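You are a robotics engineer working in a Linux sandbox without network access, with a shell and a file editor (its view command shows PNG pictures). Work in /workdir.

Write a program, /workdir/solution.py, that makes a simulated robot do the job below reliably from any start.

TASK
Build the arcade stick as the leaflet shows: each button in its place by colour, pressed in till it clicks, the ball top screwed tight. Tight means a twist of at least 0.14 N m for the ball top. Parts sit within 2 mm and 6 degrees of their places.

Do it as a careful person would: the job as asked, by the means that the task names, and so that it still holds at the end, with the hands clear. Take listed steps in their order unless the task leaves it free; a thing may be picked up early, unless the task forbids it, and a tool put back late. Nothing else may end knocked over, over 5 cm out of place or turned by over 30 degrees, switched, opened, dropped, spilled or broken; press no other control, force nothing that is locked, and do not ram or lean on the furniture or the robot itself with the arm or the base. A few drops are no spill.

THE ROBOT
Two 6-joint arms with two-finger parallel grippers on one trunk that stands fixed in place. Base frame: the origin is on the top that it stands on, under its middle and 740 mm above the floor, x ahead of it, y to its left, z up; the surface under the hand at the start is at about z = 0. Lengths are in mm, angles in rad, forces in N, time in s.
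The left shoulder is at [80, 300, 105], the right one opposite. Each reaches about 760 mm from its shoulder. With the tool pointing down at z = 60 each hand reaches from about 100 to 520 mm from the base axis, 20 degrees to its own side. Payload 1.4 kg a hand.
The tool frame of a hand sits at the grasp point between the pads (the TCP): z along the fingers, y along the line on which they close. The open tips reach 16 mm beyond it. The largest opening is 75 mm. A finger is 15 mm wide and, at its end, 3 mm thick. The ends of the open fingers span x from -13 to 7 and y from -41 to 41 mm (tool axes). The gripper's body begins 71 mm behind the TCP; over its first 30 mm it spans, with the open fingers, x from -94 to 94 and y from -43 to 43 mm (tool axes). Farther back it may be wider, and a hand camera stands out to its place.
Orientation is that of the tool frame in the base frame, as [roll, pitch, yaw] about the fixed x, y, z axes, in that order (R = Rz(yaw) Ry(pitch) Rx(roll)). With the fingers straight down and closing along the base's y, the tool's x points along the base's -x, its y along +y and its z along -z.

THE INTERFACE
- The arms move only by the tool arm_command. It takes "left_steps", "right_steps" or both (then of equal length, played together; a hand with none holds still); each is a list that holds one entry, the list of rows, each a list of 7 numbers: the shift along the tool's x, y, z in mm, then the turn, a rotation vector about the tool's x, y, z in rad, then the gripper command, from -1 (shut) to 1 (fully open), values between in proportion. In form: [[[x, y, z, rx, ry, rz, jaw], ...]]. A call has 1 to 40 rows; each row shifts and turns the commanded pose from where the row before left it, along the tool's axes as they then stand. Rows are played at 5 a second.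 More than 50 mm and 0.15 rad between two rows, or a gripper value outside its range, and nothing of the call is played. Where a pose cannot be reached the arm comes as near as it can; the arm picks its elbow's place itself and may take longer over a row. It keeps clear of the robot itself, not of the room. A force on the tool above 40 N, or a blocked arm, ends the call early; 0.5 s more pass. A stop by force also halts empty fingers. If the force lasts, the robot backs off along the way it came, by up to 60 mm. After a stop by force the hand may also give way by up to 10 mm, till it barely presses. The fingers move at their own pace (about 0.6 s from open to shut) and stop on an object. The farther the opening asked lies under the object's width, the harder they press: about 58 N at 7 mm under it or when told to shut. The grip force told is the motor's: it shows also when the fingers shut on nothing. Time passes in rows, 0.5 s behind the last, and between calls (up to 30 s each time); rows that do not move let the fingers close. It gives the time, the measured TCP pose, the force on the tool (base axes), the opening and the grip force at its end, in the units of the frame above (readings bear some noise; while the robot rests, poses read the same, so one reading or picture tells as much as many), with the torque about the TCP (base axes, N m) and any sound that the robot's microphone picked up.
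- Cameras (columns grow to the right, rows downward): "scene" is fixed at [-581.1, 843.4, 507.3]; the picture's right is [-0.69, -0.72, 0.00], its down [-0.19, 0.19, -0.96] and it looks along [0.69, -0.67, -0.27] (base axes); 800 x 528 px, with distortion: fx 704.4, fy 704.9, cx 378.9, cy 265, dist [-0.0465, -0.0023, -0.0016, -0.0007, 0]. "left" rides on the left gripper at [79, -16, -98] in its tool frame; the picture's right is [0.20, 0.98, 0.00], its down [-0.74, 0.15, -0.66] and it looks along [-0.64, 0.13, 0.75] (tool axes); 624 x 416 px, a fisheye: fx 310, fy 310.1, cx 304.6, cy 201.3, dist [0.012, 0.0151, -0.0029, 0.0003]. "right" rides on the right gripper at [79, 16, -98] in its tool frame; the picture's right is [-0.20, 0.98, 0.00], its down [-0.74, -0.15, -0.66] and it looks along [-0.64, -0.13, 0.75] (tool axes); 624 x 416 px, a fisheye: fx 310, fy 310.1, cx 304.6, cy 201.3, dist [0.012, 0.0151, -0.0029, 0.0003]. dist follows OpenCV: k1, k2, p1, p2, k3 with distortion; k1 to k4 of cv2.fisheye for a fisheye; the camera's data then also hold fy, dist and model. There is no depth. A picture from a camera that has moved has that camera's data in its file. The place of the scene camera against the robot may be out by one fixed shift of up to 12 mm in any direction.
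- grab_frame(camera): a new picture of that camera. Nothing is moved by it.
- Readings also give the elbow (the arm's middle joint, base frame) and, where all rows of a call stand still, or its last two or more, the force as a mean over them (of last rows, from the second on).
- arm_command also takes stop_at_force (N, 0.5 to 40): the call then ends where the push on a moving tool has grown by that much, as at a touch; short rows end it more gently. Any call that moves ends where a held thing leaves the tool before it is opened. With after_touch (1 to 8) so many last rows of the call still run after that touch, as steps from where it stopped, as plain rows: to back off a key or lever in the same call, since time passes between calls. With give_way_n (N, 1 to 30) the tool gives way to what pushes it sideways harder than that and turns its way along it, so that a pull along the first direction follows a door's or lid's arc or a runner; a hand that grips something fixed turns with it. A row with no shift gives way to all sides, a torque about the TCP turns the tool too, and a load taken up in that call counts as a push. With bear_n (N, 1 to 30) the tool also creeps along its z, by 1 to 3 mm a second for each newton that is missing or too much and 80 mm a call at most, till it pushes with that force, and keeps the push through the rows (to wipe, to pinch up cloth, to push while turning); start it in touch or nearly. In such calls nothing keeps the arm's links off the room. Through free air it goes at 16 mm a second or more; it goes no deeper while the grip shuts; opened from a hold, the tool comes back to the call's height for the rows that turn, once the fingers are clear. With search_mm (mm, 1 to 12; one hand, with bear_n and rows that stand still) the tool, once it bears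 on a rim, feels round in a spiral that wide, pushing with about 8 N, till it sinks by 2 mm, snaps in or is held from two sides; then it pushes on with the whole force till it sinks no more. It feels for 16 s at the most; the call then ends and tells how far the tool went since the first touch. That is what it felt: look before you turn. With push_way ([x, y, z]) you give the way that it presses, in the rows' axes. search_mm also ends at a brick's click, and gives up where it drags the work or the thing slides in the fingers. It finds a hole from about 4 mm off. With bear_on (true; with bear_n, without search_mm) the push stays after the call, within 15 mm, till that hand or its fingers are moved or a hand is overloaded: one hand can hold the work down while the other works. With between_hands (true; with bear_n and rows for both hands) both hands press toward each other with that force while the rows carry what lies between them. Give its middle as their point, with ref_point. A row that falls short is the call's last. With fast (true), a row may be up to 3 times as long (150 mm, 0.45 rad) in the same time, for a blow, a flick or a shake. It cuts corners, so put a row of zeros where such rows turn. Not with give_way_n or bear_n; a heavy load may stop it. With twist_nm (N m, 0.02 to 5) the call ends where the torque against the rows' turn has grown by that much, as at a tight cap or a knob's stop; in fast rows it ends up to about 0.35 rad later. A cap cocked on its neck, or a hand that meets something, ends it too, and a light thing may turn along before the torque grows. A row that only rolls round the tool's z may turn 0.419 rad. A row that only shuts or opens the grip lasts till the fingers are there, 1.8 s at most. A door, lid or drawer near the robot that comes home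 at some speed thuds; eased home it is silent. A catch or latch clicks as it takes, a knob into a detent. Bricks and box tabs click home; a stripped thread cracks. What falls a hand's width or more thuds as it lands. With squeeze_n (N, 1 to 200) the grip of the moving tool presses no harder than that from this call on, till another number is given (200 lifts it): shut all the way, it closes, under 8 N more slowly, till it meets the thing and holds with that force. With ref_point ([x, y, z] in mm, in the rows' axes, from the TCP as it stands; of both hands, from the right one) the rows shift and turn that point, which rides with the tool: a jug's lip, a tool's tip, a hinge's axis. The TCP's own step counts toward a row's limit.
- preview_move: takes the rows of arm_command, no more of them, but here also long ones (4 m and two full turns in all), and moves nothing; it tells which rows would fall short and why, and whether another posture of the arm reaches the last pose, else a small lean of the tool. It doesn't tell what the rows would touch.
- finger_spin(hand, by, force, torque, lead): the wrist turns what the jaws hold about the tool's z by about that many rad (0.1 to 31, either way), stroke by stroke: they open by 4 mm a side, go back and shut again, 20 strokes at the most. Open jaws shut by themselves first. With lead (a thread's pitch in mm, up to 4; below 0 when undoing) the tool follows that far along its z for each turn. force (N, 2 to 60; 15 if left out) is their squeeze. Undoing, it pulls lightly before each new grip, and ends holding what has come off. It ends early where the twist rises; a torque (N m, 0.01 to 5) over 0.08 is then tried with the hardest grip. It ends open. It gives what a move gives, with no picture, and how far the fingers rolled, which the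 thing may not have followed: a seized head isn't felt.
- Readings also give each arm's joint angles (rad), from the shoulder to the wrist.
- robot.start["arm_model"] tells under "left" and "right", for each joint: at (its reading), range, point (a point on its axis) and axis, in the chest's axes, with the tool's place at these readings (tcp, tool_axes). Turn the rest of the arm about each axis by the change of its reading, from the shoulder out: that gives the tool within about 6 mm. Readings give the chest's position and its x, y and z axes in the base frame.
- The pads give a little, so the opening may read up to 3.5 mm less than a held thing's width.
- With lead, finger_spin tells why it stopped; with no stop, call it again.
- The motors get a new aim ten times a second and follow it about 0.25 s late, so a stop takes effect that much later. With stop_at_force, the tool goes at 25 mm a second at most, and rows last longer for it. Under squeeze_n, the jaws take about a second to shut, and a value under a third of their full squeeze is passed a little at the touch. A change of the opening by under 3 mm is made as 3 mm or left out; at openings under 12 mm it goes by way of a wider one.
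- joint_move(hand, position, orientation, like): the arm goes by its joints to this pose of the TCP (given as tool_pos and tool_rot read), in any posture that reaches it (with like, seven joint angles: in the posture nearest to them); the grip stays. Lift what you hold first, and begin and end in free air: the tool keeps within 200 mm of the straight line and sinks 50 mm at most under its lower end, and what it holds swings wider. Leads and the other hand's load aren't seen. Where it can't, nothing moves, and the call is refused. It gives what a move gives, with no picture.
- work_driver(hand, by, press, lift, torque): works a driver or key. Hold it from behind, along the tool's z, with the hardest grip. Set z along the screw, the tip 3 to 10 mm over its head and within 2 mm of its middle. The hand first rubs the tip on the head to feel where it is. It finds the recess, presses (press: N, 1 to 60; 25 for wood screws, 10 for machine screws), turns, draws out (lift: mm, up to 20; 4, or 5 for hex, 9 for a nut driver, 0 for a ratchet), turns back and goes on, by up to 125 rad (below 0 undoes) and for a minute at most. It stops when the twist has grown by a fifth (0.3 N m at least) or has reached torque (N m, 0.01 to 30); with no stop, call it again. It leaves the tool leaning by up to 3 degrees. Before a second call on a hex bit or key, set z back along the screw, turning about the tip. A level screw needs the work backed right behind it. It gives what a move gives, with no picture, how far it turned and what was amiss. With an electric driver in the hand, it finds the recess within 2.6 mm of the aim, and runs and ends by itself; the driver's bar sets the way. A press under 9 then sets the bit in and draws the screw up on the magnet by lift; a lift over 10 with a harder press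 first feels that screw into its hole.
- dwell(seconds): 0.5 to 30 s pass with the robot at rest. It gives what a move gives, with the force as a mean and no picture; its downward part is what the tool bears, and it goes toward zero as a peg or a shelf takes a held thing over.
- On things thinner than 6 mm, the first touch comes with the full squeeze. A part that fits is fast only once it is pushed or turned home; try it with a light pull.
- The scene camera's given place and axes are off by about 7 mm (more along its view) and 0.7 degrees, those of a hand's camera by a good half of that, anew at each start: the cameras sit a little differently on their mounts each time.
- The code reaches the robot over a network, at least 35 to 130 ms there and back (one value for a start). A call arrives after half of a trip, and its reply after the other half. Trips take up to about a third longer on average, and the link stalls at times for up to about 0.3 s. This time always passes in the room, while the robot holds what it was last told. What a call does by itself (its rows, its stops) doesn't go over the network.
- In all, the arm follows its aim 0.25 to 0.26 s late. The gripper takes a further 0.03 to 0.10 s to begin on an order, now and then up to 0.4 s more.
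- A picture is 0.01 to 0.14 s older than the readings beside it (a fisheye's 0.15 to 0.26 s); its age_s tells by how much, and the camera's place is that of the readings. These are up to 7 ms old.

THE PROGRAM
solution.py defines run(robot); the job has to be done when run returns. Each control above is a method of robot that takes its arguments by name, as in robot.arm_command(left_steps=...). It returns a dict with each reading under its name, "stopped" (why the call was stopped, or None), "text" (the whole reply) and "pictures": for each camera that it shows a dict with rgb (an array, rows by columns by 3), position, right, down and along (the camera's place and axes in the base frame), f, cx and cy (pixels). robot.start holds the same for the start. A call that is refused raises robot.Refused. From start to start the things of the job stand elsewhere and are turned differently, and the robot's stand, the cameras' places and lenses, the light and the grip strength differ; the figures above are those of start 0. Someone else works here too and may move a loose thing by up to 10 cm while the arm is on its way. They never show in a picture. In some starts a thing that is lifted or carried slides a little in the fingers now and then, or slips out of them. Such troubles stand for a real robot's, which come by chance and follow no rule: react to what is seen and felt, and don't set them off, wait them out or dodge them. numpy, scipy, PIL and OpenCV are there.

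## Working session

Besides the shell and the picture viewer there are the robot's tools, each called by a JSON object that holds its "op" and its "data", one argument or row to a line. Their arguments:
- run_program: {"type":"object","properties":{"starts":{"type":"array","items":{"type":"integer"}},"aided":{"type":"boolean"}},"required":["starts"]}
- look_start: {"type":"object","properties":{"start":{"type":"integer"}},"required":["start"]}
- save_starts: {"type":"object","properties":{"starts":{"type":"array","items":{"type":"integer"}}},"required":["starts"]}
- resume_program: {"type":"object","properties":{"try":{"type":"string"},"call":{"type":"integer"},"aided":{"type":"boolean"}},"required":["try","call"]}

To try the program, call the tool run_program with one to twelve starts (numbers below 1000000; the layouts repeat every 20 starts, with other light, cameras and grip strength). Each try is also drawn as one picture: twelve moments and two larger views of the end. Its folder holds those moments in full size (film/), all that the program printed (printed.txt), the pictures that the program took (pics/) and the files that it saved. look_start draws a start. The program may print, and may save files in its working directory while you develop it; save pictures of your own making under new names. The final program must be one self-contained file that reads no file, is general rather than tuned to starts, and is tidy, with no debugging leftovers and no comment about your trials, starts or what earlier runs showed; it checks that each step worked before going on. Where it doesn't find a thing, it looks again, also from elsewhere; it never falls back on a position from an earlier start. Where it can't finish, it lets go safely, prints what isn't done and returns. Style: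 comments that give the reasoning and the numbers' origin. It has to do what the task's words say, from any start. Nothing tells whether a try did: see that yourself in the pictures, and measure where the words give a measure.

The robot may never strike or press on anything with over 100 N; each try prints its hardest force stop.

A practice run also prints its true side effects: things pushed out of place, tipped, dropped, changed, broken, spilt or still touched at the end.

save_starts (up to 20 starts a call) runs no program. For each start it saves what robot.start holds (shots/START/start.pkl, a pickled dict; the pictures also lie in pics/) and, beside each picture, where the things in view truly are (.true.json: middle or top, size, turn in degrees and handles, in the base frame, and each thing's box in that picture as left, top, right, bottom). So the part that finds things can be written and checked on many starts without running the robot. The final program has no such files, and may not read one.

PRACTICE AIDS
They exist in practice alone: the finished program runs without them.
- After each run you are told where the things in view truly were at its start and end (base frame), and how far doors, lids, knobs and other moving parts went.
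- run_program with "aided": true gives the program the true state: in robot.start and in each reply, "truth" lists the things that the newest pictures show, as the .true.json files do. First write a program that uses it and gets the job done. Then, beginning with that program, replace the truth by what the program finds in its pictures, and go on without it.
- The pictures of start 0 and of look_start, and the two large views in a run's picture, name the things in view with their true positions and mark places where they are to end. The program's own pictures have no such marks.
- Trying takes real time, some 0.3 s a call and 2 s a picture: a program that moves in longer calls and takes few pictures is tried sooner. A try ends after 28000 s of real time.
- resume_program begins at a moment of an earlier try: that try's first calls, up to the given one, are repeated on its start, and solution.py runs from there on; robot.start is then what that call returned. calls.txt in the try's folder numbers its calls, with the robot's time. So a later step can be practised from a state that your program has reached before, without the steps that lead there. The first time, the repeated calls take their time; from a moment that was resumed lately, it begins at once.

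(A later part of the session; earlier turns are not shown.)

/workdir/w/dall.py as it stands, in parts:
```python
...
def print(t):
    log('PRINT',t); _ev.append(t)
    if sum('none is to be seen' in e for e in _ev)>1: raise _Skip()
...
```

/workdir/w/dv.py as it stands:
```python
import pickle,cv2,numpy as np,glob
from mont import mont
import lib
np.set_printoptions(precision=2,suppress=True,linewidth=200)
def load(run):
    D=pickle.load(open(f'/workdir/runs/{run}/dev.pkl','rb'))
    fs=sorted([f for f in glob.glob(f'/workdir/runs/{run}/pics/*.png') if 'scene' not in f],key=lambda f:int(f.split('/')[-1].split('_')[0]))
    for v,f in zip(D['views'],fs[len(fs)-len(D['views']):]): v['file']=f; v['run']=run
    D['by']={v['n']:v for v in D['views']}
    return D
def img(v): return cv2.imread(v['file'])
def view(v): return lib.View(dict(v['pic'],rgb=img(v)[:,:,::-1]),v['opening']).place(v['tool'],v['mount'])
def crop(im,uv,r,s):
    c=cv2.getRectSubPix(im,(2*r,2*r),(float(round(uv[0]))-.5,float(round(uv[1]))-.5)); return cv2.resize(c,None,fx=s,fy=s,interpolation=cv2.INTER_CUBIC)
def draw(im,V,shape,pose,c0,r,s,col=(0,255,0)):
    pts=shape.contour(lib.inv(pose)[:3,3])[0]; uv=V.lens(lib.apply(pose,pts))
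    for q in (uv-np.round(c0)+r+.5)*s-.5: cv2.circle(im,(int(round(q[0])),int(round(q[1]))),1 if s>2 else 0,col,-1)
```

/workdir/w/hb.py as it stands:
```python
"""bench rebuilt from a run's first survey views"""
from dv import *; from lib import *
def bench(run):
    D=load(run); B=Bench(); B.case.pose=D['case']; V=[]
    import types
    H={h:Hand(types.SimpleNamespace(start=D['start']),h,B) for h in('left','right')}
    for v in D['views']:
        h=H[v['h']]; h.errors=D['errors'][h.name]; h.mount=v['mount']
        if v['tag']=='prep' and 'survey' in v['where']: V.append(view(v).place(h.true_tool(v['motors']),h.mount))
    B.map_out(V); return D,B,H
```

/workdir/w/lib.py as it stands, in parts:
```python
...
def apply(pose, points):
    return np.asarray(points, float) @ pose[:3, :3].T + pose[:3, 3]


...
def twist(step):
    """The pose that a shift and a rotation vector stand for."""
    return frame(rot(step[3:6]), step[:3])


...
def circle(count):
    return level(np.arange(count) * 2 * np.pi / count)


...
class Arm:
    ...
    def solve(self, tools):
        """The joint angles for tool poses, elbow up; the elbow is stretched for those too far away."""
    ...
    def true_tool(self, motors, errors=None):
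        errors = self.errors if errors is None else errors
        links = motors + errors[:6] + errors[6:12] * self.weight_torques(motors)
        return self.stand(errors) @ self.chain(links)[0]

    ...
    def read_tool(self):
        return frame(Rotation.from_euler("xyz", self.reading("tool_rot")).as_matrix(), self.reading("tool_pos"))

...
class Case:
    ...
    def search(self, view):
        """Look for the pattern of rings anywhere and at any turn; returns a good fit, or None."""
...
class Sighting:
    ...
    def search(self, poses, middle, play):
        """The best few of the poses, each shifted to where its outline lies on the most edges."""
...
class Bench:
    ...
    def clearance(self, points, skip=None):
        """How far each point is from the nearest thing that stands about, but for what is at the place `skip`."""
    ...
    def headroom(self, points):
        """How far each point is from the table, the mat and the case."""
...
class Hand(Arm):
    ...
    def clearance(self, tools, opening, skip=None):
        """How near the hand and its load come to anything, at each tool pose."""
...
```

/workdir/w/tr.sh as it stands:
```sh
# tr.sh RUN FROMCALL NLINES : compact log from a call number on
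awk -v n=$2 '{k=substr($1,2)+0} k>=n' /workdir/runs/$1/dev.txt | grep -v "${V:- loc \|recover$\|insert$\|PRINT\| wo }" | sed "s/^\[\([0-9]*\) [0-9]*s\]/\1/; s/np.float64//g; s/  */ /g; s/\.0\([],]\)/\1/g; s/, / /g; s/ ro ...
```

{"op": "run_program", "data": {
  "starts": [150,151,152,153,154,155,156,157,158,159],
  "aided": true
}}

```text
start 150: the program ran to its end; ended at 1875 s after 1012 calls; force stops 6, the hardest at 64 N; side effects: none; picture: runs/024_start150/film.png
truly, at the start (base frame, mm): shaft sleeve middle [196.0, 152.0, 6.0], turned 86.0 degrees; dust washer middle [245.0, 206.0, 12.0], turned -90.0 degrees; teal button middle [465.0, 166.0, 20.0], turned 50.0 degrees; yellow button middle [373.0, -312.0, 20.0], turned -143.0 degrees; red button middle [283.0, 290.0, 20.0], turned 87.0 degrees; purple button middle [305.0, -204.0, 20.0], turned -90.0 degrees; red button middle [496.0, -233.0, 19.0], turned 144.0 degrees; purple button middle [504.0, 247.0, 18.0], turned -21.0 degrees; yellow button middle [241.0, -320.0, 20.0], turned -107.0 degrees; teal button middle [385.0, 175.0, 20.0], turned 84.0 degrees; small white button middle [385.0, 266.0, 20.0], turned 168.0 degrees; small white button middle [456.0, -364.0, 13.0], turned -85.0 degrees; ball top middle [370.0, -204.0, 21.0], turned -90.0 degrees; microfibre cloth middle [335.0, 462.0, 15.0], its own corners [[419.0, 430.0, 9.0], [357.0, 485.0, 1.0], [215.0, 510.0, 1.0], [357.0, 359.0, 1.0]], 26% lying open; arcade stick case middle [350.0, -14.0, 48.0], turned -90.0 degrees; arcade kit mat middle [350.0, -14.0, 7.0], turned -90.0 degrees
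truly, at the end (base frame, mm): shaft sleeve middle [347.0, 74.0, 69.0], turned -151.0 degrees; dust washer middle [347.0, 74.0, 57.0], turned -94.0 degrees; teal button middle [319.0, -121.0, 48.0], turned 150.0 degrees; yellow button middle [326.0, -84.0, 48.0], turned -40.0 degrees; red button middle [367.0, -84.0, 48.0], turned 43.0 degrees; purple button middle [360.0, -121.0, 48.0], turned -73.0 degrees; red button middle [313.0, -10.0, 48.0], turned -143.0 degrees; purple button middle [326.0, -47.0, 48.0], turned -22.0 degrees; yellow button middle [367.0, -47.0, 48.0], turned -106.0 degrees; teal button middle [354.0, -10.0, 48.0], turned 46.0 degrees; small white button middle [416.0, -30.0, 48.0], turned -27.0 degrees; small white button middle [109.0, -246.0, 13.0], turned 111.0 degrees; ball top middle [346.0, 74.0, 99.0], turned -20.0 degrees; microfibre cloth middle [335.0, 462.0, 15.0], its own corners [[419.0, 430.0, 9.0], [357.0, 485.0, 1.0], [215.0, 510.0, 1.0], [357.0, 359.0, 1.0]], 26% lying open; arcade stick case middle [350.0, -14.0, 48.0], turned -90.0 degrees
FAILED white button 0 169

start 151: the program ran to its end; ended at 1570 s after 958 calls; force stops 0; side effects: none; picture: runs/024_start151/film.png
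truly, at the start (base frame, mm): shaft sleeve middle [232.0, 206.0, 17.0], turned 40.0 degrees; dust washer middle [245.0, 256.0, 12.0], turned -90.0 degrees; teal button middle [459.0, 223.0, 20.0], turned -84.0 degrees; yellow button middle [426.0, -318.0, 16.0], turned 25.0 degrees; red button middle [257.0, 308.0, 20.0], turned -8.0 degrees; purple button middle [305.0, -154.0, 20.0], turned -90.0 degrees; red button middle [471.0, -164.0, 20.0], turned -162.0 degrees; purple button middle [441.0, 309.0, 20.0], turned 13.0 degrees; yellow button middle [258.0, -248.0, 20.0], turned 70.0 degrees; teal button middle [365.0, 226.0, 20.0], turned -90.0 degrees; small white button middle [370.0, 291.0, 20.0], turned -90.0 degrees; small white button middle [454.0, -259.0, 20.0], turned -60.0 degrees; ball top middle [414.0, -163.0, 21.0], turned 129.0 degrees; microfibre cloth middle [335.0, 512.0, 15.0], its own corners [[419.0, 480.0, 9.0], [357.0, 535.0, 1.0], [215.0, 560.0, 1.0], [357.0, 409.0, 1.0]], 26% lying open; arcade stick case middle [350.0, 36.0, 48.0], turned -90.0 degrees; arcade kit mat middle [350.0, 36.0, 7.0], turned -90.0 degrees
truly, at the end (base frame, mm): shaft sleeve middle [347.0, 124.0, 69.0], turned -17.0 degrees; dust washer middle [347.0, 124.0, 57.0], turned -99.0 degrees; teal button middle [319.0, -71.0, 48.0], turned 8.0 degrees; yellow button middle [367.0, 3.0, 48.0], turned 69.0 degrees; red button middle [313.0, 40.0, 48.0], turned -83.0 degrees; purple button middle [326.0, 3.0, 48.0], turned -134.0 degrees; red button middle [367.0, -34.0, 48.0], turned -162.0 degrees; purple button middle [360.0, -71.0, 48.0], turned -33.0 degrees; yellow button middle [326.0, -34.0, 48.0], turned 77.0 degrees; teal button middle [354.0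, 40.0, 48.0], turned -120.0 degrees; small white button middle [416.0, 20.0, 48.0], turned -105.0 degrees; small white button middle [416.0, 58.0, 48.0], turned -45.0 degrees; ball top middle [346.0, 124.0, 99.0], turned -145.0 degrees; microfibre cloth middle [335.0, 512.0, 15.0], its own corners [[419.0, 480.0, 9.0], [357.0, 535.0, 1.0], [215.0, 560.0, 1.0], [357.0, 409.0, 1.0]], 26% lying open; arcade stick case middle [350.0, 36.0, 48.0], turned -90.0 degrees; arcade kit mat middle [350.0, 36.0, 7.0], turned -90.0 degrees

start 152: the program ran to its end; ended at 1520 s after 923 calls; force stops 0; side effects: none; picture: runs/024_start152/film.png
truly, at the start (base frame, mm): shaft sleeve middle [478.0, 337.0, 17.0], turned 137.0 degrees; dust washer middle [245.0, 306.0, 12.0], turned -90.0 degrees; teal button middle [477.0, 284.0, 20.0], turned 167.0 degrees; yellow button middle [375.0, -219.0, 20.0], turned -16.0 degrees; red button middle [308.0, 303.0, 20.0], turned -45.0 degrees; purple button middle [320.0, -146.0, 20.0], turned -104.0 degrees; red button middle [435.0, -104.0, 20.0], turned -90.0 degrees; purple button middle [426.0, 396.0, 20.0], turned -42.0 degrees; yellow button middle [271.0, -200.0, 20.0], turned 143.0 degrees; teal button middle [365.0, 276.0, 20.0], turned -90.0 degrees; small white button middle [370.0, 359.0, 20.0], turned 108.0 degrees; small white button middle [516.0, -148.0, 16.0], turned -101.0 degrees; ball top middle [370.0, -104.0, 21.0], turned -90.0 degrees; arcade stick case middle [350.0, 86.0, 48.0], turned -90.0 degrees; arcade kit mat middle [350.0, 86.0, 7.0], turned -90.0 degrees; arcade stick leaflet middle [615.0, 119.0, 133.0], turned -89.0 degrees
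truly, at the end (base frame, mm): shaft sleeve middle [345.0, 174.0, 69.0], turned -70.0 degrees; dust washer middle [345.0, 174.0, 57.0], turned -78.0 degrees; teal button middle [354.0, 90.0, 48.0], turned 107.0 degrees; yellow button middle [326.0, 16.0, 48.0], turned 14.0 degrees; red button middle [367.0, 16.0, 48.0], turned -62.0 degrees; purple button middle [360.0, -21.0, 48.0], turned -88.0 degrees; red button middle [313.0, 90.0, 48.0], turned -65.0 degrees; purple button middle [326.0, 53.0, 48.0], turned -71.0 degrees; yellow button middle [367.0, 53.0, 48.0], turned -169.0 degrees; teal button middle [319.0, -21.0, 48.0], turned -106.0 degrees; small white button middle [416.0, 108.0, 48.0], turned 3.0 degrees; small white button middle [484.0, -31.0, 16.0], turned 93.0 degrees; ball top middle [345.0, 174.0, 99.0], turned -17.0 degrees; microfibre cloth middle [335.0, 562.0, 15.0], its own corners [[419.0, 530.0, 9.0], [357.0, 585.0, 1.0], [215.0, 610.0, 1.0], [357.0, 459.0, 1.0]], 26% lying open; arcade stick case middle [350.0, 86.0, 48.0], turned -90.0 degrees; arcade kit mat middle [350.0, 86.0, 7.0], turned -90.0 degrees
FAILED white button 1 174

start 153: the program ran to its end; ended at 1759 s after 1120 calls; force stops 2, the hardest at 61 N; side effects: none; picture: runs/024_start153/film.png
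truly, at the start (base frame, mm): shaft sleeve middle [324.0, 203.0, 17.0], turned 26.0 degrees; dust washer middle [245.0, 256.0, 12.0], turned -90.0 degrees; teal button middle [430.0, 226.0, 20.0], turned -90.0 degrees; yellow button middle [370.0, -219.0, 20.0], turned -90.0 degrees; red button middle [261.0, 331.0, 20.0], turned 11.0 degrees; purple button middle [305.0, -154.0, 20.0], turned -90.0 degrees; red button middle [435.0, -154.0, 20.0], turned -90.0 degrees; purple button middle [468.0, 304.0, 20.0], turned -100.0 degrees; yellow button middle [249.0, -248.0, 20.0], turned -90.0 degrees; teal button middle [365.0, 226.0, 20.0], turned -90.0 degrees; small white button middle [370.0, 320.0, 20.0], turned -17.0 degrees; small white button middle [421.0, -248.0, 20.0], turned 87.0 degrees; ball top middle [370.0, -154.0, 21.0], turned -90.0 degrees; microfibre cloth middle [335.0, 512.0, 15.0], its own corners [[419.0, 480.0, 9.0], [357.0, 535.0, 1.0], [215.0, 560.0, 1.0], [357.0, 409.0, 1.0]], 26% lying open; arcade stick case middle [350.0, 36.0, 48.0], turned -90.0 degrees; arcade kit mat middle [350.0, 36.0, 7.0], turned -90.0 degrees
truly, at the end (base frame, mm): shaft sleeve middle [346.0, 124.0, 69.0], turned -38.0 degrees; dust washer middle [346.0, 124.0, 57.0], turned -55.0 degrees; teal button middle [319.0, -71.0, 48.0], turned 110.0 degrees; yellow button middle [367.0, 3.0, 48.0], turned -60.0 degrees; red button middle [313.0, 40.0, 48.0], turned -117.0 degrees; purple button middle [360.0, -71.0, 48.0], turned -154.0 degrees; red button middle [367.0, -34.0, 48.0], turned -61.0 degrees; purple button middle [326.0, 3.0, 48.0], turned 161.0 degrees; yellow button middle [326.0, -34.0, 48.0], turned -60.0 degrees; teal button middle [354.0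, 40.0, 48.0], turned -118.0 degrees; small white button middle [416.0, 20.0, 48.0], turned -46.0 degrees; small white button middle [416.0, 58.0, 48.0], turned 162.0 degrees; ball top middle [164.0, 28.0, 16.0], turned -76.0 degrees; microfibre cloth middle [335.0, 512.0, 15.0], its own corners [[419.0, 480.0, 9.0], [357.0, 535.0, 1.0], [215.0, 560.0, 1.0], [357.0, 409.0, 1.0]], 26% lying open; arcade stick case middle [350.0, 36.0, 48.0], turned -90.0 degrees; arcade kit mat middle [350.0, 36.0, 7.0], turned -90.0 degrees
FAILED ball top None 1119

start 154: the program ran to its end; ended at 2064 s after 1198 calls; force stops 0; side effects: none; picture: runs/024_start154/film.png
truly, at the start (base frame, mm): shaft sleeve middle [144.0, 235.0, 6.0], turned 85.0 degrees; dust washer middle [195.0, 206.0, 12.0], turned -90.0 degrees; teal button middle [446.0, 197.0, 19.0], turned -97.0 degrees; yellow button middle [313.0, -285.0, 20.0], turned 43.0 degrees; red button middle [272.0, 251.0, 20.0], turned 56.0 degrees; purple button middle [257.0, -221.0, 20.0], turned 71.0 degrees; red button middle [430.0, -157.0, 20.0], turned -121.0 degrees; purple button middle [434.0, 288.0, 20.0], turned 162.0 degrees; yellow button middle [222.0, -311.0, 20.0], turned -64.0 degrees; teal button middle [325.0, 205.0, 20.0], turned 5.0 degrees; small white button middle [347.0, 304.0, 20.0], turned -153.0 degrees; small white button middle [431.0, -314.0, 20.0], turned 47.0 degrees; ball top middle [320.0, -204.0, 21.0], turned -90.0 degrees; microfibre cloth middle [285.0, 462.0, 15.0], its own corners [[369.0, 430.0, 9.0], [307.0, 485.0, 1.0], [165.0, 510.0, 1.0], [307.0, 359.0, 1.0]], 26% lying open; arcade stick case middle [300.0, -14.0, 48.0], turned -90.0 degrees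; arcade kit mat middle [300.0, -14.0, 7.0], turned -90.0 degrees
truly, at the end (base frame, mm): shaft sleeve middle [297.0, 74.0, 69.0], turned -134.0 degrees; dust washer middle [297.0, 73.0, 57.0], turned -98.0 degrees; teal button middle [305.0, -10.0, 48.0], turned -59.0 degrees; yellow button middle [318.0, -47.0, 48.0], turned 71.0 degrees; red button middle [318.0, -84.0, 48.0], turned 43.0 degrees; purple button middle [280.0, -45.0, 65.0], turned 71.0 degrees; red button middle [264.0, -10.0, 48.0], turned -75.0 degrees; purple button middle [311.0, -121.0, 48.0], turned 141.0 degrees; yellow button middle [277.0, -84.0, 48.0], turned -1.0 degrees; teal button middle [270.0, -121.0, 48.0], turned -45.0 degrees; small white button middle [367.0, 8.0, 48.0], turned 161.0 degrees; small white button middle [367.0, -30.0, 48.0], turned 62.0 degrees; ball top middle [297.0, 74.0, 99.0], turned -53.0 degrees; microfibre cloth middle [285.0, 462.0, 15.0], its own corners [[369.0, 430.0, 9.0], [307.0, 485.0, 1.0], [165.0, 510.0, 1.0], [307.0, 359.0, 1.0]], 26% lying open; arcade stick case middle [301.0, -14.0, 48.0], turned -90.0 degrees; arcade kit mat middle [300.0, -14.0, 7.0], turned -90.0 degrees
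FAILED purple button 7 646

start 155: the program ran to its end; ended at 1634 s after 1043 calls; force stops 0; side effects: none; picture: runs/024_start155/film.png
truly, at the start (base frame, mm): shaft sleeve middle [274.0, 277.0, 17.0], turned 73.0 degrees; dust washer middle [195.0, 306.0, 12.0], turned -90.0 degrees; teal button middle [380.0, 276.0, 20.0], turned -90.0 degrees; yellow button middle [335.0, -170.0, 20.0], turned -128.0 degrees; red button middle [185.0, 359.0, 20.0], turned -29.0 degrees; purple button middle [171.0, -41.0, 20.0], turned -86.0 degrees; red button middle [408.0, -106.0, 20.0], turned 0.0 degrees; purple button middle [410.0, 380.0, 20.0], turned -26.0 degrees; yellow button middle [234.0, -202.0, 20.0], turned -173.0 degrees; teal button middle [315.0, 276.0, 20.0], turned -90.0 degrees; small white button middle [320.0, 341.0, 20.0], turned -90.0 degrees; small white button middle [350.0, -229.0, 20.0], turned -169.0 degrees; ball top middle [320.0, -104.0, 21.0], turned -90.0 degrees; arcade stick case middle [300.0, 86.0, 48.0], turned -90.0 degrees; arcade kit mat middle [300.0, 86.0, 7.0], turned -90.0 degrees; microfibre cloth middle [285.0, 562.0, 15.0], its own corners [[369.0, 530.0, 9.0], [307.0, 585.0, 1.0], [165.0, 610.0, 1.0], [307.0, 459.0, 1.0]], 26% lying open
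truly, at the end (base frame, mm): shaft sleeve middle [297.0, 174.0, 69.0], turned 45.0 degrees; dust washer middle [297.0, 174.0, 57.0], turned -25.0 degrees; teal button middle [304.0, 90.0, 48.0], turned -89.0 degrees; yellow button middle [276.0, 16.0, 48.0], turned -134.0 degrees; red button middle [263.0, 90.0, 48.0], turned -45.0 degrees; purple button middle [276.0, 53.0, 48.0], turned -130.0 degrees; red button middle [317.0, 16.0, 48.0], turned 52.0 degrees; purple button middle [310.0, -21.0, 48.0], turned -42.0 degrees; yellow button middle [317.0, 53.0, 48.0], turned -142.0 degrees; teal button middle [269.0, -21.0, 48.0], turned -135.0 degrees; small white button middle [366.0, 70.0, 48.0], turned -105.0 degrees; small white button middle [366.0, 108.0, 48.0], turned -123.0 degrees; ball top middle [296.0, 174.0, 99.0], turned 83.0 degrees; microfibre cloth middle [285.0, 562.0, 15.0], its own corners [[369.0, 530.0, 9.0], [307.0, 585.0, 1.0], [165.0, 610.0, 1.0], [307.0, 459.0, 1.0]], 26% lying open; arcade stick case middle [300.0, 86.0, 48.0], turned -90.0 degrees; arcade kit mat middle [300.0, 86.0, 7.0], turned -90.0 degrees

start 156: the program ran to its end; ended at 1365 s after 839 calls; force stops 0; side effects: none; picture: runs/024_start156/film.png
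truly, at the start (base frame, mm): shaft sleeve middle [163.0, -56.0, 17.0], turned -159.0 degrees; dust washer middle [195.0, 256.0, 12.0], turned -90.0 degrees; teal button middle [380.0, 226.0, 20.0], turned -90.0 degrees; yellow button middle [322.0, -264.0, 20.0], turned 34.0 degrees; red button middle [255.0, 291.0, 20.0], turned -90.0 degrees; purple button middle [266.0, -165.0, 20.0], turned -72.0 degrees; red button middle [404.0, -163.0, 20.0], turned -163.0 degrees; purple button middle [382.0, 320.0, 20.0], turned 98.0 degrees; yellow button middle [188.0, -201.0, 20.0], turned -122.0 degrees; teal button middle [315.0, 226.0, 20.0], turned -90.0 degrees; small white button middle [329.0, 319.0, 20.0], turned 22.0 degrees; small white button middle [480.0, -317.0, 16.0], turned -165.0 degrees; ball top middle [320.0, -154.0, 21.0], turned -90.0 degrees; microfibre cloth middle [285.0, 512.0, 15.0], its own corners [[369.0, 480.0, 9.0], [307.0, 535.0, 1.0], [165.0, 560.0, 1.0], [307.0, 409.0, 1.0]], 26% lying open; arcade stick case middle [300.0, 36.0, 48.0], turned -90.0 degrees; arcade kit mat middle [300.0, 36.0, 7.0], turned -90.0 degrees
truly, at the end (base frame, mm): shaft sleeve middle [296.0, 124.0, 69.0], turned -7.0 degrees; dust washer middle [296.0, 124.0, 57.0], turned -45.0 degrees; teal button middle [304.0, 40.0, 48.0], turned -150.0 degrees; yellow button middle [317.0, 3.0, 48.0], turned 116.0 degrees; red button middle [263.0, 40.0, 48.0], turned -150.0 degrees; purple button middle [276.0, 3.0, 48.0], turned -60.0 degrees; red button middle [317.0, -34.0, 48.0], turned -116.0 degrees; purple button middle [310.0, -71.0, 48.0], turned 38.0 degrees; yellow button middle [276.0, -34.0, 48.0], turned -75.0 degrees; teal button middle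 [269.0, -71.0, 48.0], turned -74.0 degrees; small white button middle [366.0, 20.0, 48.0], turned -86.0 degrees; small white button middle [366.0, 58.0, 48.0], turned -120.0 degrees; ball top middle [296.0, 124.0, 99.0], turned 11.0 degrees; microfibre cloth middle [285.0, 512.0, 15.0], its own corners [[369.0, 480.0, 9.0], [307.0, 535.0, 1.0], [165.0, 560.0, 1.0], [307.0, 409.0, 1.0]], 26% lying open; arcade stick case middle [300.0, 36.0, 48.0], turned -90.0 degrees; arcade kit mat middle [300.0, 36.0, 7.0], turned -90.0 degrees

start 157: the program ran to its end; ended at 1829 s after 1087 calls; force stops 0; side effects: as button6 is still touched; picture: runs/024_start157/film.png
truly, at the start (base frame, mm): shaft sleeve middle [399.0, 339.0, 17.0], turned 31.0 degrees; dust washer middle [245.0, 256.0, 12.0], turned -90.0 degrees; teal button middle [430.0, 226.0, 20.0], turned -90.0 degrees; yellow button middle [366.0, -265.0, 20.0], turned 79.0 degrees; red button middle [303.0, 328.0, 20.0], turned 157.0 degrees; purple button middle [305.0, -154.0, 20.0], turned -90.0 degrees; red button middle [453.0, -163.0, 20.0], turned 171.0 degrees; purple button middle [477.0, 322.0, 20.0], turned 20.0 degrees; yellow button middle [274.0, -247.0, 20.0], turned 135.0 degrees; teal button middle [365.0, 226.0, 20.0], turned -90.0 degrees; small white button middle [370.0, 291.0, 20.0], turned -90.0 degrees; small white button middle [470.0, -244.0, 20.0], turned -162.0 degrees; ball top middle [370.0, -154.0, 21.0], turned -90.0 degrees; microfibre cloth middle [335.0, 512.0, 15.0], its own corners [[419.0, 480.0, 9.0], [357.0, 535.0, 1.0], [215.0, 560.0, 1.0], [357.0, 409.0, 1.0]], 26% lying open; arcade stick case middle [350.0, 36.0, 48.0], turned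 -90.0 degrees; arcade kit mat middle [350.0, 36.0, 7.0], turned -90.0 degrees
truly, at the end (base frame, mm): shaft sleeve middle [400.0, 300.0, 16.0], turned 26.0 degrees; dust washer middle [311.0, 97.0, 57.0], turned -111.0 degrees; teal button middle [239.0, -86.0, 48.0], turned 102.0 degrees; yellow button middle [303.0, -25.0, 48.0], turned 135.0 degrees; red button middle [294.0, -61.0, 48.0], turned 37.0 degrees; purple button middle [263.0, -15.0, 48.0], turned -102.0 degrees; red button middle [258.0, 24.0, 48.0], turned 172.0 degrees; purple button middle [280.0, -95.0, 49.0], turned -62.0 degrees; yellow button middle [62.0, -13.0, 19.0], turned 45.0 degrees; teal button middle [298.0, 14.0, 48.0], turned -132.0 degrees; small white button middle [363.0, 18.0, 48.0], turned -103.0 degrees; small white button middle [354.0, -19.0, 48.0], turned -146.0 degrees; ball top middle [309.0, 98.0, 99.0], turned -40.0 degrees; microfibre cloth middle [335.0, 512.0, 15.0], its own corners [[419.0, 480.0, 9.0], [357.0, 535.0, 1.0], [215.0, 560.0, 1.0], [357.0, 409.0, 1.0]], 26% lying open; arcade kit mat middle [350.0, 36.0, 7.0], turned -90.0 degrees; arcade stick case middle [294.0, 11.0, 47.0], turned -103.0 degrees
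FAILED shaft sleeve None 721

start 158: the program ran to its end; ended at 1605 s after 927 calls; force stops 0; side effects: none; picture: runs/024_start158/film.png
truly, at the start (base frame, mm): shaft sleeve middle [437.0, 317.0, 17.0], turned 147.0 degrees; dust washer middle [245.0, 256.0, 12.0], turned -90.0 degrees; teal button middle [497.0, 187.0, 19.0], turned -80.0 degrees; yellow button middle [370.0, -219.0, 20.0], turned -90.0 degrees; red button middle [339.0, 301.0, 20.0], turned 24.0 degrees; purple button middle [205.0, -129.0, 19.0], turned -125.0 degrees; red button middle [435.0, -154.0, 20.0], turned -90.0 degrees; purple button middle [453.0, 270.0, 20.0], turned 17.0 degrees; yellow button middle [217.0, -264.0, 20.0], turned 82.0 degrees; teal button middle [365.0, 226.0, 20.0], turned -90.0 degrees; small white button middle [387.0, 292.0, 20.0], turned -3.0 degrees; small white button middle [435.0, -219.0, 20.0], turned -90.0 degrees; ball top middle [370.0, -154.0, 21.0], turned -90.0 degrees; microfibre cloth middle [335.0, 512.0, 15.0], its own corners [[419.0, 480.0, 9.0], [357.0, 535.0, 1.0], [215.0, 560.0, 1.0], [357.0, 409.0, 1.0]], 26% lying open; arcade stick case middle [350.0, 36.0, 48.0], turned -90.0 degrees; arcade kit mat middle [350.0, 36.0, 7.0], turned -90.0 degrees
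truly, at the end (base frame, mm): shaft sleeve middle [346.0, 124.0, 69.0], turned 137.0 degrees; dust washer middle [346.0, 124.0, 57.0], turned -75.0 degrees; teal button middle [319.0, -71.0, 48.0], turned -139.0 degrees; yellow button middle [367.0, 3.0, 48.0], turned -136.0 degrees; red button middle [367.0, -34.0, 48.0], turned -21.0 degrees; purple button middle [326.0, 3.0, 48.0], turned -40.0 degrees; red button middle [313.0, 40.0, 48.0], turned -75.0 degrees; purple button middle [360.0, -71.0, 48.0], turned 3.0 degrees; yellow button middle [326.0, -34.0, 48.0], turned 73.0 degrees; teal button middle [354.0, 40.0, 48.0], turned -120.0 degrees; small white button middle [416.0, 20.0, 48.0], turned 59.0 degrees; small white button middle [416.0, 58.0, 48.0], turned -62.0 degrees; ball top middle [346.0, 124.0, 99.0], turned 108.0 degrees; microfibre cloth middle [335.0, 512.0, 15.0], its own corners [[419.0, 480.0, 9.0], [357.0, 535.0, 1.0], [215.0, 560.0, 1.0], [357.0, 409.0, 1.0]], 26% lying open; arcade stick case middle [350.0, 36.0, 48.0], turned -90.0 degrees; arcade kit mat middle [350.0, 36.0, 7.0], turned -90.0 degrees

start 159: the program ran to its end; ended at 1861 s after 1078 calls; force stops 4, the hardest at 70 N; side effects: none; picture: runs/024_start159/film.png
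truly, at the start (base frame, mm): shaft sleeve middle [237.0, 165.0, 17.0], turned -77.0 degrees; dust washer middle [245.0, 206.0, 12.0], turned -90.0 degrees; teal button middle [430.0, 176.0, 20.0], turned -90.0 degrees; yellow button middle [370.0, -269.0, 20.0], turned -90.0 degrees; red button middle [298.0, 312.0, 19.0], turned 97.0 degrees; purple button middle [222.0, -154.0, 20.0], turned 105.0 degrees; red button middle [435.0, -204.0, 20.0], turned -90.0 degrees; purple button middle [499.0, 240.0, 18.0], turned 93.0 degrees; yellow button middle [218.0, -245.0, 20.0], turned 179.0 degrees; teal button middle [365.0, 190.0, 20.0], turned -118.0 degrees; small white button middle [383.0, 285.0, 20.0], turned 142.0 degrees; small white button middle [422.0, -308.0, 20.0], turned 152.0 degrees; ball top middle [370.0, -204.0, 21.0], turned -90.0 degrees; microfibre cloth middle [335.0, 462.0, 15.0], its own corners [[419.0, 430.0, 9.0], [357.0, 485.0, 1.0], [215.0, 510.0, 1.0], [357.0, 359.0, 1.0]], 26% lying open; arcade stick case middle [350.0, -14.0, 48.0], turned -90.0 degrees; arcade kit mat middle [350.0, -14.0, 7.0], turned -90.0 degrees
truly, at the end (base frame, mm): shaft sleeve middle [347.0, 74.0, 69.0], turned -43.0 degrees; dust washer middle [347.0, 74.0, 57.0], turned -170.0 degrees; teal button middle [320.0, -121.0, 48.0], turned -135.0 degrees; yellow button middle [327.0, -84.0, 48.0], turned -45.0 degrees; red button middle [314.0, -10.0, 48.0], turned 32.0 degrees; purple button middle [361.0, -121.0, 48.0], turned 120.0 degrees; red button middle [368.0, -84.0, 48.0], turned -75.0 degrees; purple button middle [327.0, -47.0, 48.0], turned 158.0 degrees; yellow button middle [368.0, -47.0, 48.0], turned -165.0 degrees; teal button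 middle [355.0, -10.0, 48.0], turned -164.0 degrees; small white button middle [417.0, 8.0, 48.0], turned -172.0 degrees; small white button middle [417.0, -30.0, 48.0], turned 170.0 degrees; ball top middle [347.0, 74.0, 99.0], turned 127.0 degrees; microfibre cloth middle [335.0, 462.0, 15.0], its own corners [[419.0, 430.0, 9.0], [357.0, 485.0, 1.0], [215.0, 510.0, 1.0], [357.0, 359.0, 1.0]], 26% lying open; arcade stick case middle [351.0, -14.0, 48.0], turned -90.0 degrees
```

```bash
cd /workdir; for s in 150 151 152 153 154 155 156 157 158 159; do echo "$s: $(grep PRINT runs/024_start$s/dev.txt | grep -v 'on purpose\|is built' | sed 's/^.\([0-9]*\) [0-9]*s. PRINT/\1/; s/ button//; s/the \(left\|right\) arm stopped: //; s/stopped in row.*hand): //' | cut -c1-42 | tr '\n' '|')"; done
```

```text
150: 98 white: the held thing left the tool; th|147 white: the force on the tool passed it|150 white: the force on the tool passed it|153 white: the force on the tool passed it|156 white: the force on the tool passed it|159 white: the force on the tool passed it|161 white: out of reach|164 white: the force on the tool passed it|166 white: out of reach|169 white: the held thing left the tool; t|182 white: the held thing left the tool; t|410 red: it is not between the fingers|543 purple: it is not between the fingers|
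151: 202 white: it is not seen in its place|252 white: the jaws stand at 0 mm|
152: 126 white: none is to be seen where a hand|174 white: none is to be seen where a hand|443 purple: it is not between the fingers|642 dust washer: the jaws stand at 0 mm|
153: 456 teal: it is not seen in its place|479 teal: the jaws stand at 0 mm|596 dust washer: the jaws stand at 0 mm|793 ball top: it does not go into its plac|810 ball top: the force on the tool passed|813 ball top: the force on the tool passed|954 ball top: it does not go into its plac|1099 ball top: it does not go into its pla|
154: 306 purple: it is not seen in its place|330 purple: the jaws stand at 0 mm|359 purple: the jaws stand at 26 mm|388 purple: the jaws stand at 0 mm|481 purple: it is not seen in its place|581 purple: none is to be seen where a han|646 purple: none is to be seen where a han|
155: 445 purple: it does not go into its place|821 ball top: it does not go into its plac|
156: 447 purple: none is to be seen where a han|
157: 161 yellow: the held thing left the tool; |571 shaft sleeve: the jaws stand at 0 mm|586 shaft sleeve: the panel is not to be s|601 shaft sleeve: the panel is not to be s|616 shaft sleeve: the panel is not to be s|631 shaft sleeve: the panel is not to be s|646 shaft sleeve: the panel is not to be s|661 shaft sleeve: the panel is not to be s|676 shaft sleeve: the panel is not to be s|691 shaft sleeve: the panel is not to be s|706 shaft sleeve: the panel is not to be s|721 shaft sleeve: the panel is not to be s|745 dust washer: the case has been moved|885 ball top: it does not go into its plac|
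158: 618 dust washer: held as it is, it cannot |707 ball top: the ball has left the shaft|
159: 544 purple: it does not go into its place|547 purple: the held thing left the tool; |575 purple: the force on the tool passed i|677 purple: it does not go into its place|884 ball top: held as it is, it cannot be |902 ball top: the force on the tool passed|
```

```bash
cd /workdir; sh w/tr.sh 024_start157 500 34; echo; sh w/tr.sh 024_start150 111 20 | grep -v in_place
```

```text
501 in_place False [ 4. 4. -8.]
501 meas teal v495 d352 True 1.55 [427 275 20] tilt 84/85 err [0.6 -1.1 -0.2]
501 travel L [427 260 59] pitch 0.37 j6 1.7
503 meas teal v503 d172 True 1.29 [426 278 17] tilt 86/85 err [2.7 2.5 -3.4]
503 travel L [426 263 56] pitch 0.40 j6 1.7
505 meas teal v505 d163 True 1.13 [426 276 18] tilt 88/85 err [1.1 2.6 -1.5]
507 meas teal v507 d148 True 1.08 [427 278 19] tilt 90/85 err [3 1.8 -0.6]
510 grip 31.0 moved [0.1 -0.2 -0.4] 0.68 [-12.7 -0.2 11.3] [0.94 0 -0.34] F [0.2 0.5 -1.7]
510 NOT DIRECT
510 set_down
510 travel L [136 74 57] pitch 0.18 j6 1.0
515 meas teal v515 d168 True 1.24 [147 69 16] tilt 91/85 err [-0.6 0.1 0.1]
516 travel R [133 75 53] pitch 0.60 j6 -1.9
518 meas teal v518 d153 True 1.74 [149 67 17] tilt 89/85 err [1.4 -1.1 0.8]
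520 meas teal v520 d139 True 1.07 [148 68 17] tilt 87/85 err [0.2 -1 1.1]
523 grip 31.0 moved [0.3 -0.2 2.6] 0.73 [-9.1 -0.2 11.4] [0.77 -0 -0.64] F [0 -0.1 -1.3]
523 travel R [309 -75 97] pitch -0.88 j6 -1.2
531 travel R [303 -80 94] pitch 0.30 j6 0.1
533 in_place True [ -31. -107. -7.]
533 travel R [303 -79 87] pitch 0.30 j6 0.0
536 > [313.7 -65 83.1] F [-2.4 -1.3 22.6] M [-0.12 0.1 0.02] w 0.0 29.3 ['heard: snap'] 
537 pressed
537 ===== shaft sleeve None t 875.6
538 travel L [389 335 60] pitch 0.20 j6 -0.1
540 meas shaft v540 d167 True 1.71 [393 336 16] tilt 1/0 err [-0.5 0.5 -0.6]
540 travel L [389 336 60] pitch 0.20 j6 -0.1
542 meas shaft v542 d165 True 1.67 [393 336 16] tilt 2/0 err [-0.5 0.6 -0.8]
544 meas shaft v544 d142 True 1.75 [392 336 16] tilt 1/0 err [-1 0.4 -0.7]
547 grip 11.9 moved [2.2 0.1 0] 1.0 [-3.2 0.1 13] [-0.2 -0 -0.98] F [-0.4 -0.2 -0.7]
548 > [391.1 240.9 146.2] F [0 -0.9 -0.6] M [-0.09 0.01 -0.01] w 51.8 0.0 ['heard: thud'] 
548 DROPPED at [383 240 145]
548 TROUBLE in insert dropped on purpose
553 meas shaft v553 d359 True 1.23 [331 -51 62] tilt 80/0 err [286.5 206.7 45.2]
559 meas shaft v559 d365 True 1.38 [393 297 17] tilt 0/0 err [-0.4 -0.6 -0.3]

112 travel L [441 206 56] pitch 0.10 j6 1.8
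114 meas white v114 d168 True 1.72 [442 219 17] tilt 83/85 err [0.6 0.2 0.2]
114 travel L [442 207 58] pitch 0.05 j6 1.7
116 meas white v116 d169 True 1.70 [442 220 15] tilt 95/85 err [1.6 0.2 -1.7]
116 travel L [441 208 55] pitch 0.05 j6 1.7
118 meas white v118 d162 True 1.69 [443 219 18] tilt 78/85 err [0.6 0 1.2]
118 travel L [442 207 59] pitch 0.06 j6 1.7
120 meas white v120 d169 True 1.75 [442 220 17] tilt 84/85 err [0.9 0.1 -0]
122 meas white v122 d142 True 1.60 [442 220 17] tilt 85/85 err [1.7 0.3 -0.1]
125 grip 25.8 moved [-0 -0.1 0.5] 0.82 [-11.5 -0.1 9.7] [0.99 0 -0.15] F [0.5 0.9 -0.7]
125 NOT DIRECT
125 set_down
125 travel L [147 21 56] pitch -0.02 j6 0.0
130 meas white v130 d168 True 1.75 [157 13 13] tilt 95/85 err [0.4 0.1 -0.3]
130 meas white v130 d172 True 1.67 [207 67 13] tilt 86/85 err [-0 -0.1 -0.1]
130 travel L [155 28 51] pitch 0.56 j6 -0.1
132 meas white v132 d157 False 1.15 [157 13 13] tilt 101/85 err [0.4 0.1 -0.3]
133 travel R [221 65 52] pitch 0.30 j6 1.9
136 meas white v136 d165 True 1.40 [203 68 13] tilt 80/85 err [4.6 0.2 -0.4]
136 meas shaft v136 d205 True 1.72 [205 156 6] tilt 91/90 err [2.6 -0.8 0.2]
```

```bash
cd /workdir; sh w/tr.sh 024_start157 560 16; echo; W=135 sh w/tr.sh 024_start150 137 18 | grep -v in_place; echo; grep -n "===== yellow" runs/024_start157/dev.txt
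```

```text
561 travel L [331 124 130] pitch 0.30 j6 0.1
563 in_place False [ 50. 264. -39.]
564 travel R [321 -59 102] pitch 0.90 j6 -0.1
566 meas shaft v566 d141 False 0.44 [331 -51 62] tilt 77/0 err [-262 -237 45.2]
568 meas shaft v568 d130 False 0.52 [331 -51 62] tilt 85/0 err [-257.6 -241.8 45.2]
570 > arm_command {'squeeze_n': 200} [333.4 -45.4 91.1] F [-8.9 -8.4 15.2] M [-0.07 0.11 -0.13] w 19.8 0.
571 TROUBLE in pick_up the jaws stand at 0 mm
572 > [137.4 -20.6 253.9] F [0.3 -1.3 -1.8] M [0.01 0 0.03] w 28.1 0.0 ['heard: thud'] 
584 travel R [333 113 127] pitch 0.50 j6 0.1
586 TROUBLE in in_place the panel is not to be seen
599 travel R [333 113 127] pitch 0.50 j6 0.1
601 TROUBLE in in_place the panel is not to be seen
614 travel R [333 113 127] pitch 0.50 j6 0.1
616 TROUBLE in in_place the panel is not to be seen
629 travel R [333 113 127] pitch 0.50 j6 0.1
631 TROUBLE in in_place the panel is not to be seen

138 meas white v138 d163 True 1.43 [203 67 13] tilt 80/85 err [4.4 0.5 -0.2]
140 meas white v140 d143 False 0.89 [203 67 13] tilt 80/85 err [4.4 0.5 -0.2]
143 grip 25.2 moved [-0.2 0.2 1] 0.86 [-9.6 0.2 11.9] [0.89 -0 -0.46] F [0.8 -0.1 -1]
143 NOT DIRECT
143 set_down
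143 travel R [151 -83 65] pitch -0.89 j6 -1.8
146 > [144.2 -86.8 42.4] F [0.2 1.5 -1.7] M [0 -0.04 0.03] w 25.2 57.2 ['stops so far: 1 the hardest at 44 N' 'stopped in row 7 (right 
147 > [142.8 -89.5 50.1] F [0.2 0.9 -0.5] M [0.02 -0.02 0.01] w 25.2 57.2 ['stops so far: 1 the hardest at 44 N'] 
147 TROUBLE in slide the right arm stopped: stopped in row 7 (right hand): the force on the tool passed its limit at 44 N (the readings
147 set_down
147 travel R [181 -53 65] pitch -0.89 j6 -1.9
148 > [172.3 -59.2 65.3] F [-0.4 0.1 1] M [-0.03 -0.01 -0.01] w 25.2 56.9 ['stops so far: 1 the hardest at 44 N'] 
149 > [172.7 -58.7 45] F [1.2 0.9 -0.8] M [-0.04 -0.03 0.06] w 25.2 57.0 ['stops so far: 2 the hardest at 45 N' 'stopped in row 7 (righ
150 > [171.5 -60.1 55.6] F [0.5 -0.3 -0.6] M [0.05 0.01 0.01] w 25.2 57.0 ['stops so far: 2 the hardest at 45 N'] 
150 TROUBLE in slide the right arm stopped: stopped in row 7 (right hand): the force on the tool passed its limit at 45 N (the readings
150 set_down
150 travel R [181 -83 65] pitch -0.89 j6 -1.7
151 > [172.5 -88.2 66.3] F [0 0.7 0.6] M [0.01 -0.02 0] w 25.2 56.9 ['stops so far: 2 the hardest at 45 N'] 

57:[127 284s] ===== yellow button 3 t 216.9
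216:[378 791s] ===== yellow button 8 t 611.9
```

```bash
cd /workdir/w; cat > h3.py <<'EOF'
from hb import *
import sys,re
for run in sys.argv[1:]:
    D,B,H=bench(run); prev={}
    for n,f,k,r in D['calls']:
        h=H['left' if 'left_steps' in k else 'right']
        if r.get('stopped') and 'force' in r['stopped']:
            row=int(re.search(r'row (\d+)',r['stopped'])[1]); h.reply=prev; T=h.read_tool(); out=[]
            for i,s in enumerate(k[h.name+'_steps'][0][:row]):
                T=T@twist(s); t=h.true_tool(h.solve(T))
                if i>=row-3:
                    body=apply(t,50*circle(32)+[-44,0,-71]); cam=apply(t,h.mount[:3,3])
                    out.append(f"z{t[2,3]:.0f} b{B.headroom(body).min():.0f} c{B.headroom(cam)-22:.0f} all{h.clearance(t[None],h.opening)[0]:.0f}")
            print(run[-3:],n,h.name[0],t[:2,3].round(),'p%.2f r%.2f'%(np.arcsin(-t[2,0]),np.arcsin(t[2,1])),re.search(r'\d+ N',r['stopped'])[0],f"{row}/{len(k[h.name+'_steps'][0])}",' | '.join(out))
        prev=r
EOF
python3 h3.py 024_start150 024_start153 024_start159 023_start149; cd ..; sh w/tr.sh 024_start159 560 14;  sh w/tr.sh 024_start159 890 10
```

```text
150 146 r [151. -84.] p-0.89 r-0.00 44 N 7/7 z38 b10 c121 all10 | z33 b4 c117 all4 | z33 b4 c117 all4
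150 149 r [180. -54.] p-0.89 r-0.00 45 N 7/7 z38 b7 c103 all9 | z33 b2 c98 all3 | z33 b2 c98 all3
150 152 r [180. -84.] p-0.89 r-0.00 46 N 7/7 z38 b7 c103 all9 | z33 b2 c99 all4 | z33 b2 c99 all4
150 155 r [ 150. -114.] p-0.89 r-0.00 51 N 7/7 z39 b10 c121 all10 | z33 b5 c118 all5 | z33 b5 c118 all5
150 158 r [151. -53.] p-0.89 r-0.00 58 N 7/7 z38 b8 c117 all9 | z33 b3 c113 all3 | z33 b3 c113 all3
150 163 r [ 181. -114.] p-0.89 r-0.00 64 N 7/7 z38 b7 c102 all9 | z33 b2 c98 all3 | z33 b2 c98 all3
153 809 r [151. -51.] p-0.75 r0.00 52 N 7/7 z25 b9 c95 all9 | z20 b3 c91 all3 | z20 b3 c91 all3
153 812 r [150. -82.] p-0.75 r-0.00 61 N 7/7 z25 b13 c97 all10 | z20 b8 c93 all5 | z20 b8 c93 all5
159 574 r [150. -21.] p-0.78 r-0.01 53 N 1/1 z32 b13 c108 all13
159 575 r [151. -22.] p-0.76 r0.00 51 N 1/1 z25 b8 c104 all10
159 901 r [151. -22.] p-0.76 r-0.02 70 N 1/1 z28 b11 c104 all12
159 902 r [151. -22.] p-0.75 r0.00 54 N 1/1 z23 b8 c103 all8
149 477 l [155.  15.] p-0.86 r0.00 46 N 4/7 z66 b7 c126 all7 | z61 b6 c121 all2 | z55 b5 c117 all2
149 480 l [154.  47.] p-0.86 r0.00 56 N 4/7 z66 b7 c125 all10 | z61 b6 c121 all6 | z55 b6 c116 all6
149 483 l [127.  11.] p-0.86 r-0.00 48 N 6/7 z56 b8 c132 all-10 | z50 b8 c127 all-10 | z44 b7 c123 all-11
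149 486 l [127. -19.] p-0.86 r-0.00 50 N 6/7 z55 b7 c132 all-10 | z50 b7 c127 all-10 | z45 b7 c123 all-11
560 travel R [326 -48 94] pitch 0.30 j6 -0.5
562 in_place False [ 10. -107. -8.]
562 meas purpl v556 d354 True 1.24 [458 -308 20] tilt 4/180 err [1 -1 0.4]
562 travel R [454 -308 69] pitch 0.20 j6 0.0
564 meas purpl v564 d159 True 1.65 [457 -310 20] tilt 179/180 err [0.5 -0.3 0.2]
564 travel R [452 -309 56] pitch 0.35 roll 0.01 j6 -0.1
566 meas purpl v566 d150 True 1.68 [458 -310 20] tilt 175/180 err [1.5 -0.6 -0.3]
568 meas purpl v568 d127 True 1.56 [458 -309 20] tilt 180/180 err [0.6 0.9 0]
571 grip 31.3 moved [-1.2 0.2 -0.4] 0.81 [-2.3 0.2 5.3] [0.33 -0 0.95] F [1.1 0.1 -1.2]
571 NOT DIRECT
571 set_down
571 travel R [151 -22 57] pitch -0.76 j6 -1.9
574 > arm_command {'squeeze_n': 200} [147.6 -28.1 33.6] F [0.7 -7 13] M [-1.17 -1.14 -0.57] w 40.3 0.1 ['
575 > [145.8 -29.4 34.1] F [-2.2 -6.3 15.8] M [-1.34 -1.43 -0.69] w 45.6 0.0 ['stops so far: 2 the hardes
890 > [350.8 52.9 130.1] F [0.9 1.2 0] M [-0.02 -0.05 -0.01] w 51.1 0.2 ['stops so far: 2 the hardest at 
891 ball None 0.09 [-204. 20. -39.] Mz 
891 in_place False [-204. 20. -39.]
891 meas ball v889 d150 True 1.89 [153 6 18] tilt 2/0 err [0.4 -0 0.7]
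891 travel R [152 3 52] pitch 0.34 j6 0.0
892 > [155.8 -7.4 49.5] F [-0.1 0 -1.4] M [0 -0.02 0.03] w 51.1 0.1 ['stops so far: 2 the hardest at 53 N
893 meas ball v893 d145 True 1.84 [153 7 16] tilt 1/0 err [0.5 0.3 -0.7]
894 > [154.5 -7.3 20.9] F [-0.9 -0.5 1.4] M [-0.03 -0.03 -0.05] w 51.1 0.0 ['stops so far: 2 the hardest 
895 meas ball v895 d128 True 1.87 [153 6 16] tilt 177/0 err [0.1 0.2 -0.6]
896 > arm_command {'squeeze_n': 200} [154.1 -7.2 20.6] F [-0.6 -1.6 2.1] M [0 0.01 -0.01] w 32.5 57.2 ['s
```

```bash
cd /workdir; export V=" loc \|recover$\|insert$\|PRINT\| wo \|> arm\|travel\|ball None"; echo 153; sh w/tr.sh 024_start153 690 36 | cut -c1-88; echo 154; sh w/tr.sh 024_start154 286 26 | cut -c1-88
```

```text
153
793 TROUBLE in insert it does not go into its place
793 set_down
800 in_place False [-194. -29. -39.]
800 meas ball v798 d140 True 1.80 [149 8 17] tilt 4/102 err [-0.5 0.6 0.2]
802 meas ball v802 d146 True 1.87 [149 9 16] tilt 2/102 err [0.3 -0.2 -0.8]
804 meas ball v804 d124 True 1.93 [149 8 17] tilt 179/102 err [-0.4 0.5 0.5]
807 grip 32.8 moved [-0.4 -0 0] 0.94 [-0.9 -0 2.8] [0.33 0 0.94] F [-0.3 0.2 -2.4]
807 NOT DIRECT
807 set_down
810 TROUBLE in slide the right arm stopped: stopped in row 7 (right hand): the force on 
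810 set_down
813 TROUBLE in slide the right arm stopped: stopped in row 7 (right hand): the force on 
813 set_down
819 meas ball v819 d155 True 1.83 [141 29 17] tilt 3/112 err [2.2 -1.4 1.1]
821 meas ball v821 d149 True 1.90 [140 27 16] tilt 2/113 err [1.3 0.2 0.2]
823 meas ball v823 d145 True 1.87 [140 28 16] tilt 2/113 err [1.8 -0.1 -0.3]
825 meas ball v825 d127 True 1.89 [140 27 17] tilt 116/113 err [1.2 0.2 0.7]
828 grip 32.8 moved [-0.1 -0.1 -0.3] 0.99 [-1.9 -0.1 5.2] [0.99 0 0.13] F [0.3 -0.4 -0.9
828 NOT DIRECT
828 set_down
833 meas ball v833 d154 True 1.90 [151 -20 18] tilt 2/88 err [1.4 -0.3 0.7]
835 meas ball v835 d142 True 1.84 [150 -22 17] tilt 78/88 err [0.1 1.2 0.2]
837 meas ball v837 d126 True 1.85 [150 -22 17] tilt 80/88 err [0.1 1.9 0.3]
840 grip 32.8 moved [0.5 -0.1 0.2] 0.9 [-2.5 -0.1 3.5] [0.78 -0 -0.62] F [0 -1 -1.3]
840 NOT DIRECT
840 set_down
845 meas ball v845 d155 True 1.89 [154 37 17] tilt 3/57 err [1.3 -0.7 -0.2]
848 meas ball v848 d153 True 1.81 [155 36 18] tilt 1/57 err [-0.3 0.1 0.5]
850 meas ball v850 d130 True 1.84 [155 36 17] tilt 2/57 err [-0.7 0.3 0.3]
853 grip 32.8 moved [0.4 -0.3 0.7] 0.86 [-1.3 -0.3 3.4] [-0.11 -0 -0.99] F [0.6 0 -0.6]
954 TROUBLE in insert it does not go into its place
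954 set_down
961 in_place False [-193. -29. -39.]
961 meas ball v959 d153 True 1.85 [151 9 18] tilt 3/57 err [-0 0.3 0.6]
964 meas ball v964 d146 True 1.88 [150 9 17] tilt 2/57 err [0.1 0.7 -0.5]
966 meas ball v966 d125 True 1.88 [147 8 16] tilt 176/57 err [-1 2.7 -0.8]
154
287 meas purpl v287 d148 True 1.24 [434 283 18] tilt 16/0 err [0.8 1.4 -1.7]
289 meas purpl v289 d134 False 0.74 [434 283 18] tilt 18/0 err [0.8 1.4 -1.7]
292 grip 31.8 moved [1.1 -0 0] 0.46 [0.7 -0 17.5] [-0.39 -0 -0.92] F [-0.5 0.2 -1.3]
306 in_place False [ 11. -110. 9.]
321 in_place False [ 11. -110. 9.]
321 meas purpl v309 d345 True 1.58 [301 -122 72] tilt 77/26 err [-2.2 -6.9 7.5]
323 meas purpl v323 d148 True 1.12 [296 -122 68] tilt 76/26 err [-8.9 -3.8 2.6]
325 meas purpl v325 d148 True 1.15 [296 -122 68] tilt 76/26 err [-9.1 -3.9 2.6]
327 meas purpl v327 d138 False 0.58 [296 -122 68] tilt 75/26 err [-8.8 -4.5 2.6]
330 TROUBLE in pick_up the jaws stand at 0 mm
345 in_place False [ 12. -111. 9.]
345 meas purpl v333 d343 True 1.73 [302 -122 72] tilt 152/36 err [-2.2 -7.9 6.6]
347 meas purpl v347 d145 True 1.37 [300 -124 64] tilt 142/36 err [-6.7 1.3 -1.4]
349 meas purpl v349 d144 True 1.24 [299 -125 63] tilt 141/36 err [-6.7 0.3 -2.1]
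351 meas purpl v351 d150 True 1.33 [300 -125 64] tilt 139/36 err [-6.2 -0.2 -1.5]
353 meas purpl v353 d148 True 1.38 [300 -125 63] tilt 140/36 err [-6.2 0.3 -1.8]
355 meas purpl v355 d135 True 1.12 [301 -123 62] tilt 146/36 err [-7.4 2 -2.9]
359 TROUBLE in pick_up the jaws stand at 26 mm
374 in_place False [ 12. -111. 9.]
374 meas purpl v362 d346 True 1.65 [301 -123 72] tilt 78/35 err [-1.8 -7.2 7.3]
377 meas purpl v377 d162 True 1.53 [306 -134 75] tilt 174/35 err [4.3 0.5 9.8]
379 meas purpl v379 d139 True 1.15 [294 -127 72] tilt 74/35 err [-9.3 2.2 7.2]
381 meas purpl v381 d146 True 0.99 [293 -127 69] tilt 79/35 err [-10.6 1 3.7]
383 meas purpl v383 d144 True 0.99 [294 -125 67] tilt 72/35 err [-10.9 1.7 1.8]
385 meas purpl v385 d139 False 0.67 [294 -125 67] tilt 72/35 err [-10.9 1.5 1.8]
388 TROUBLE in pick_up the jaws stand at 0 mm
```

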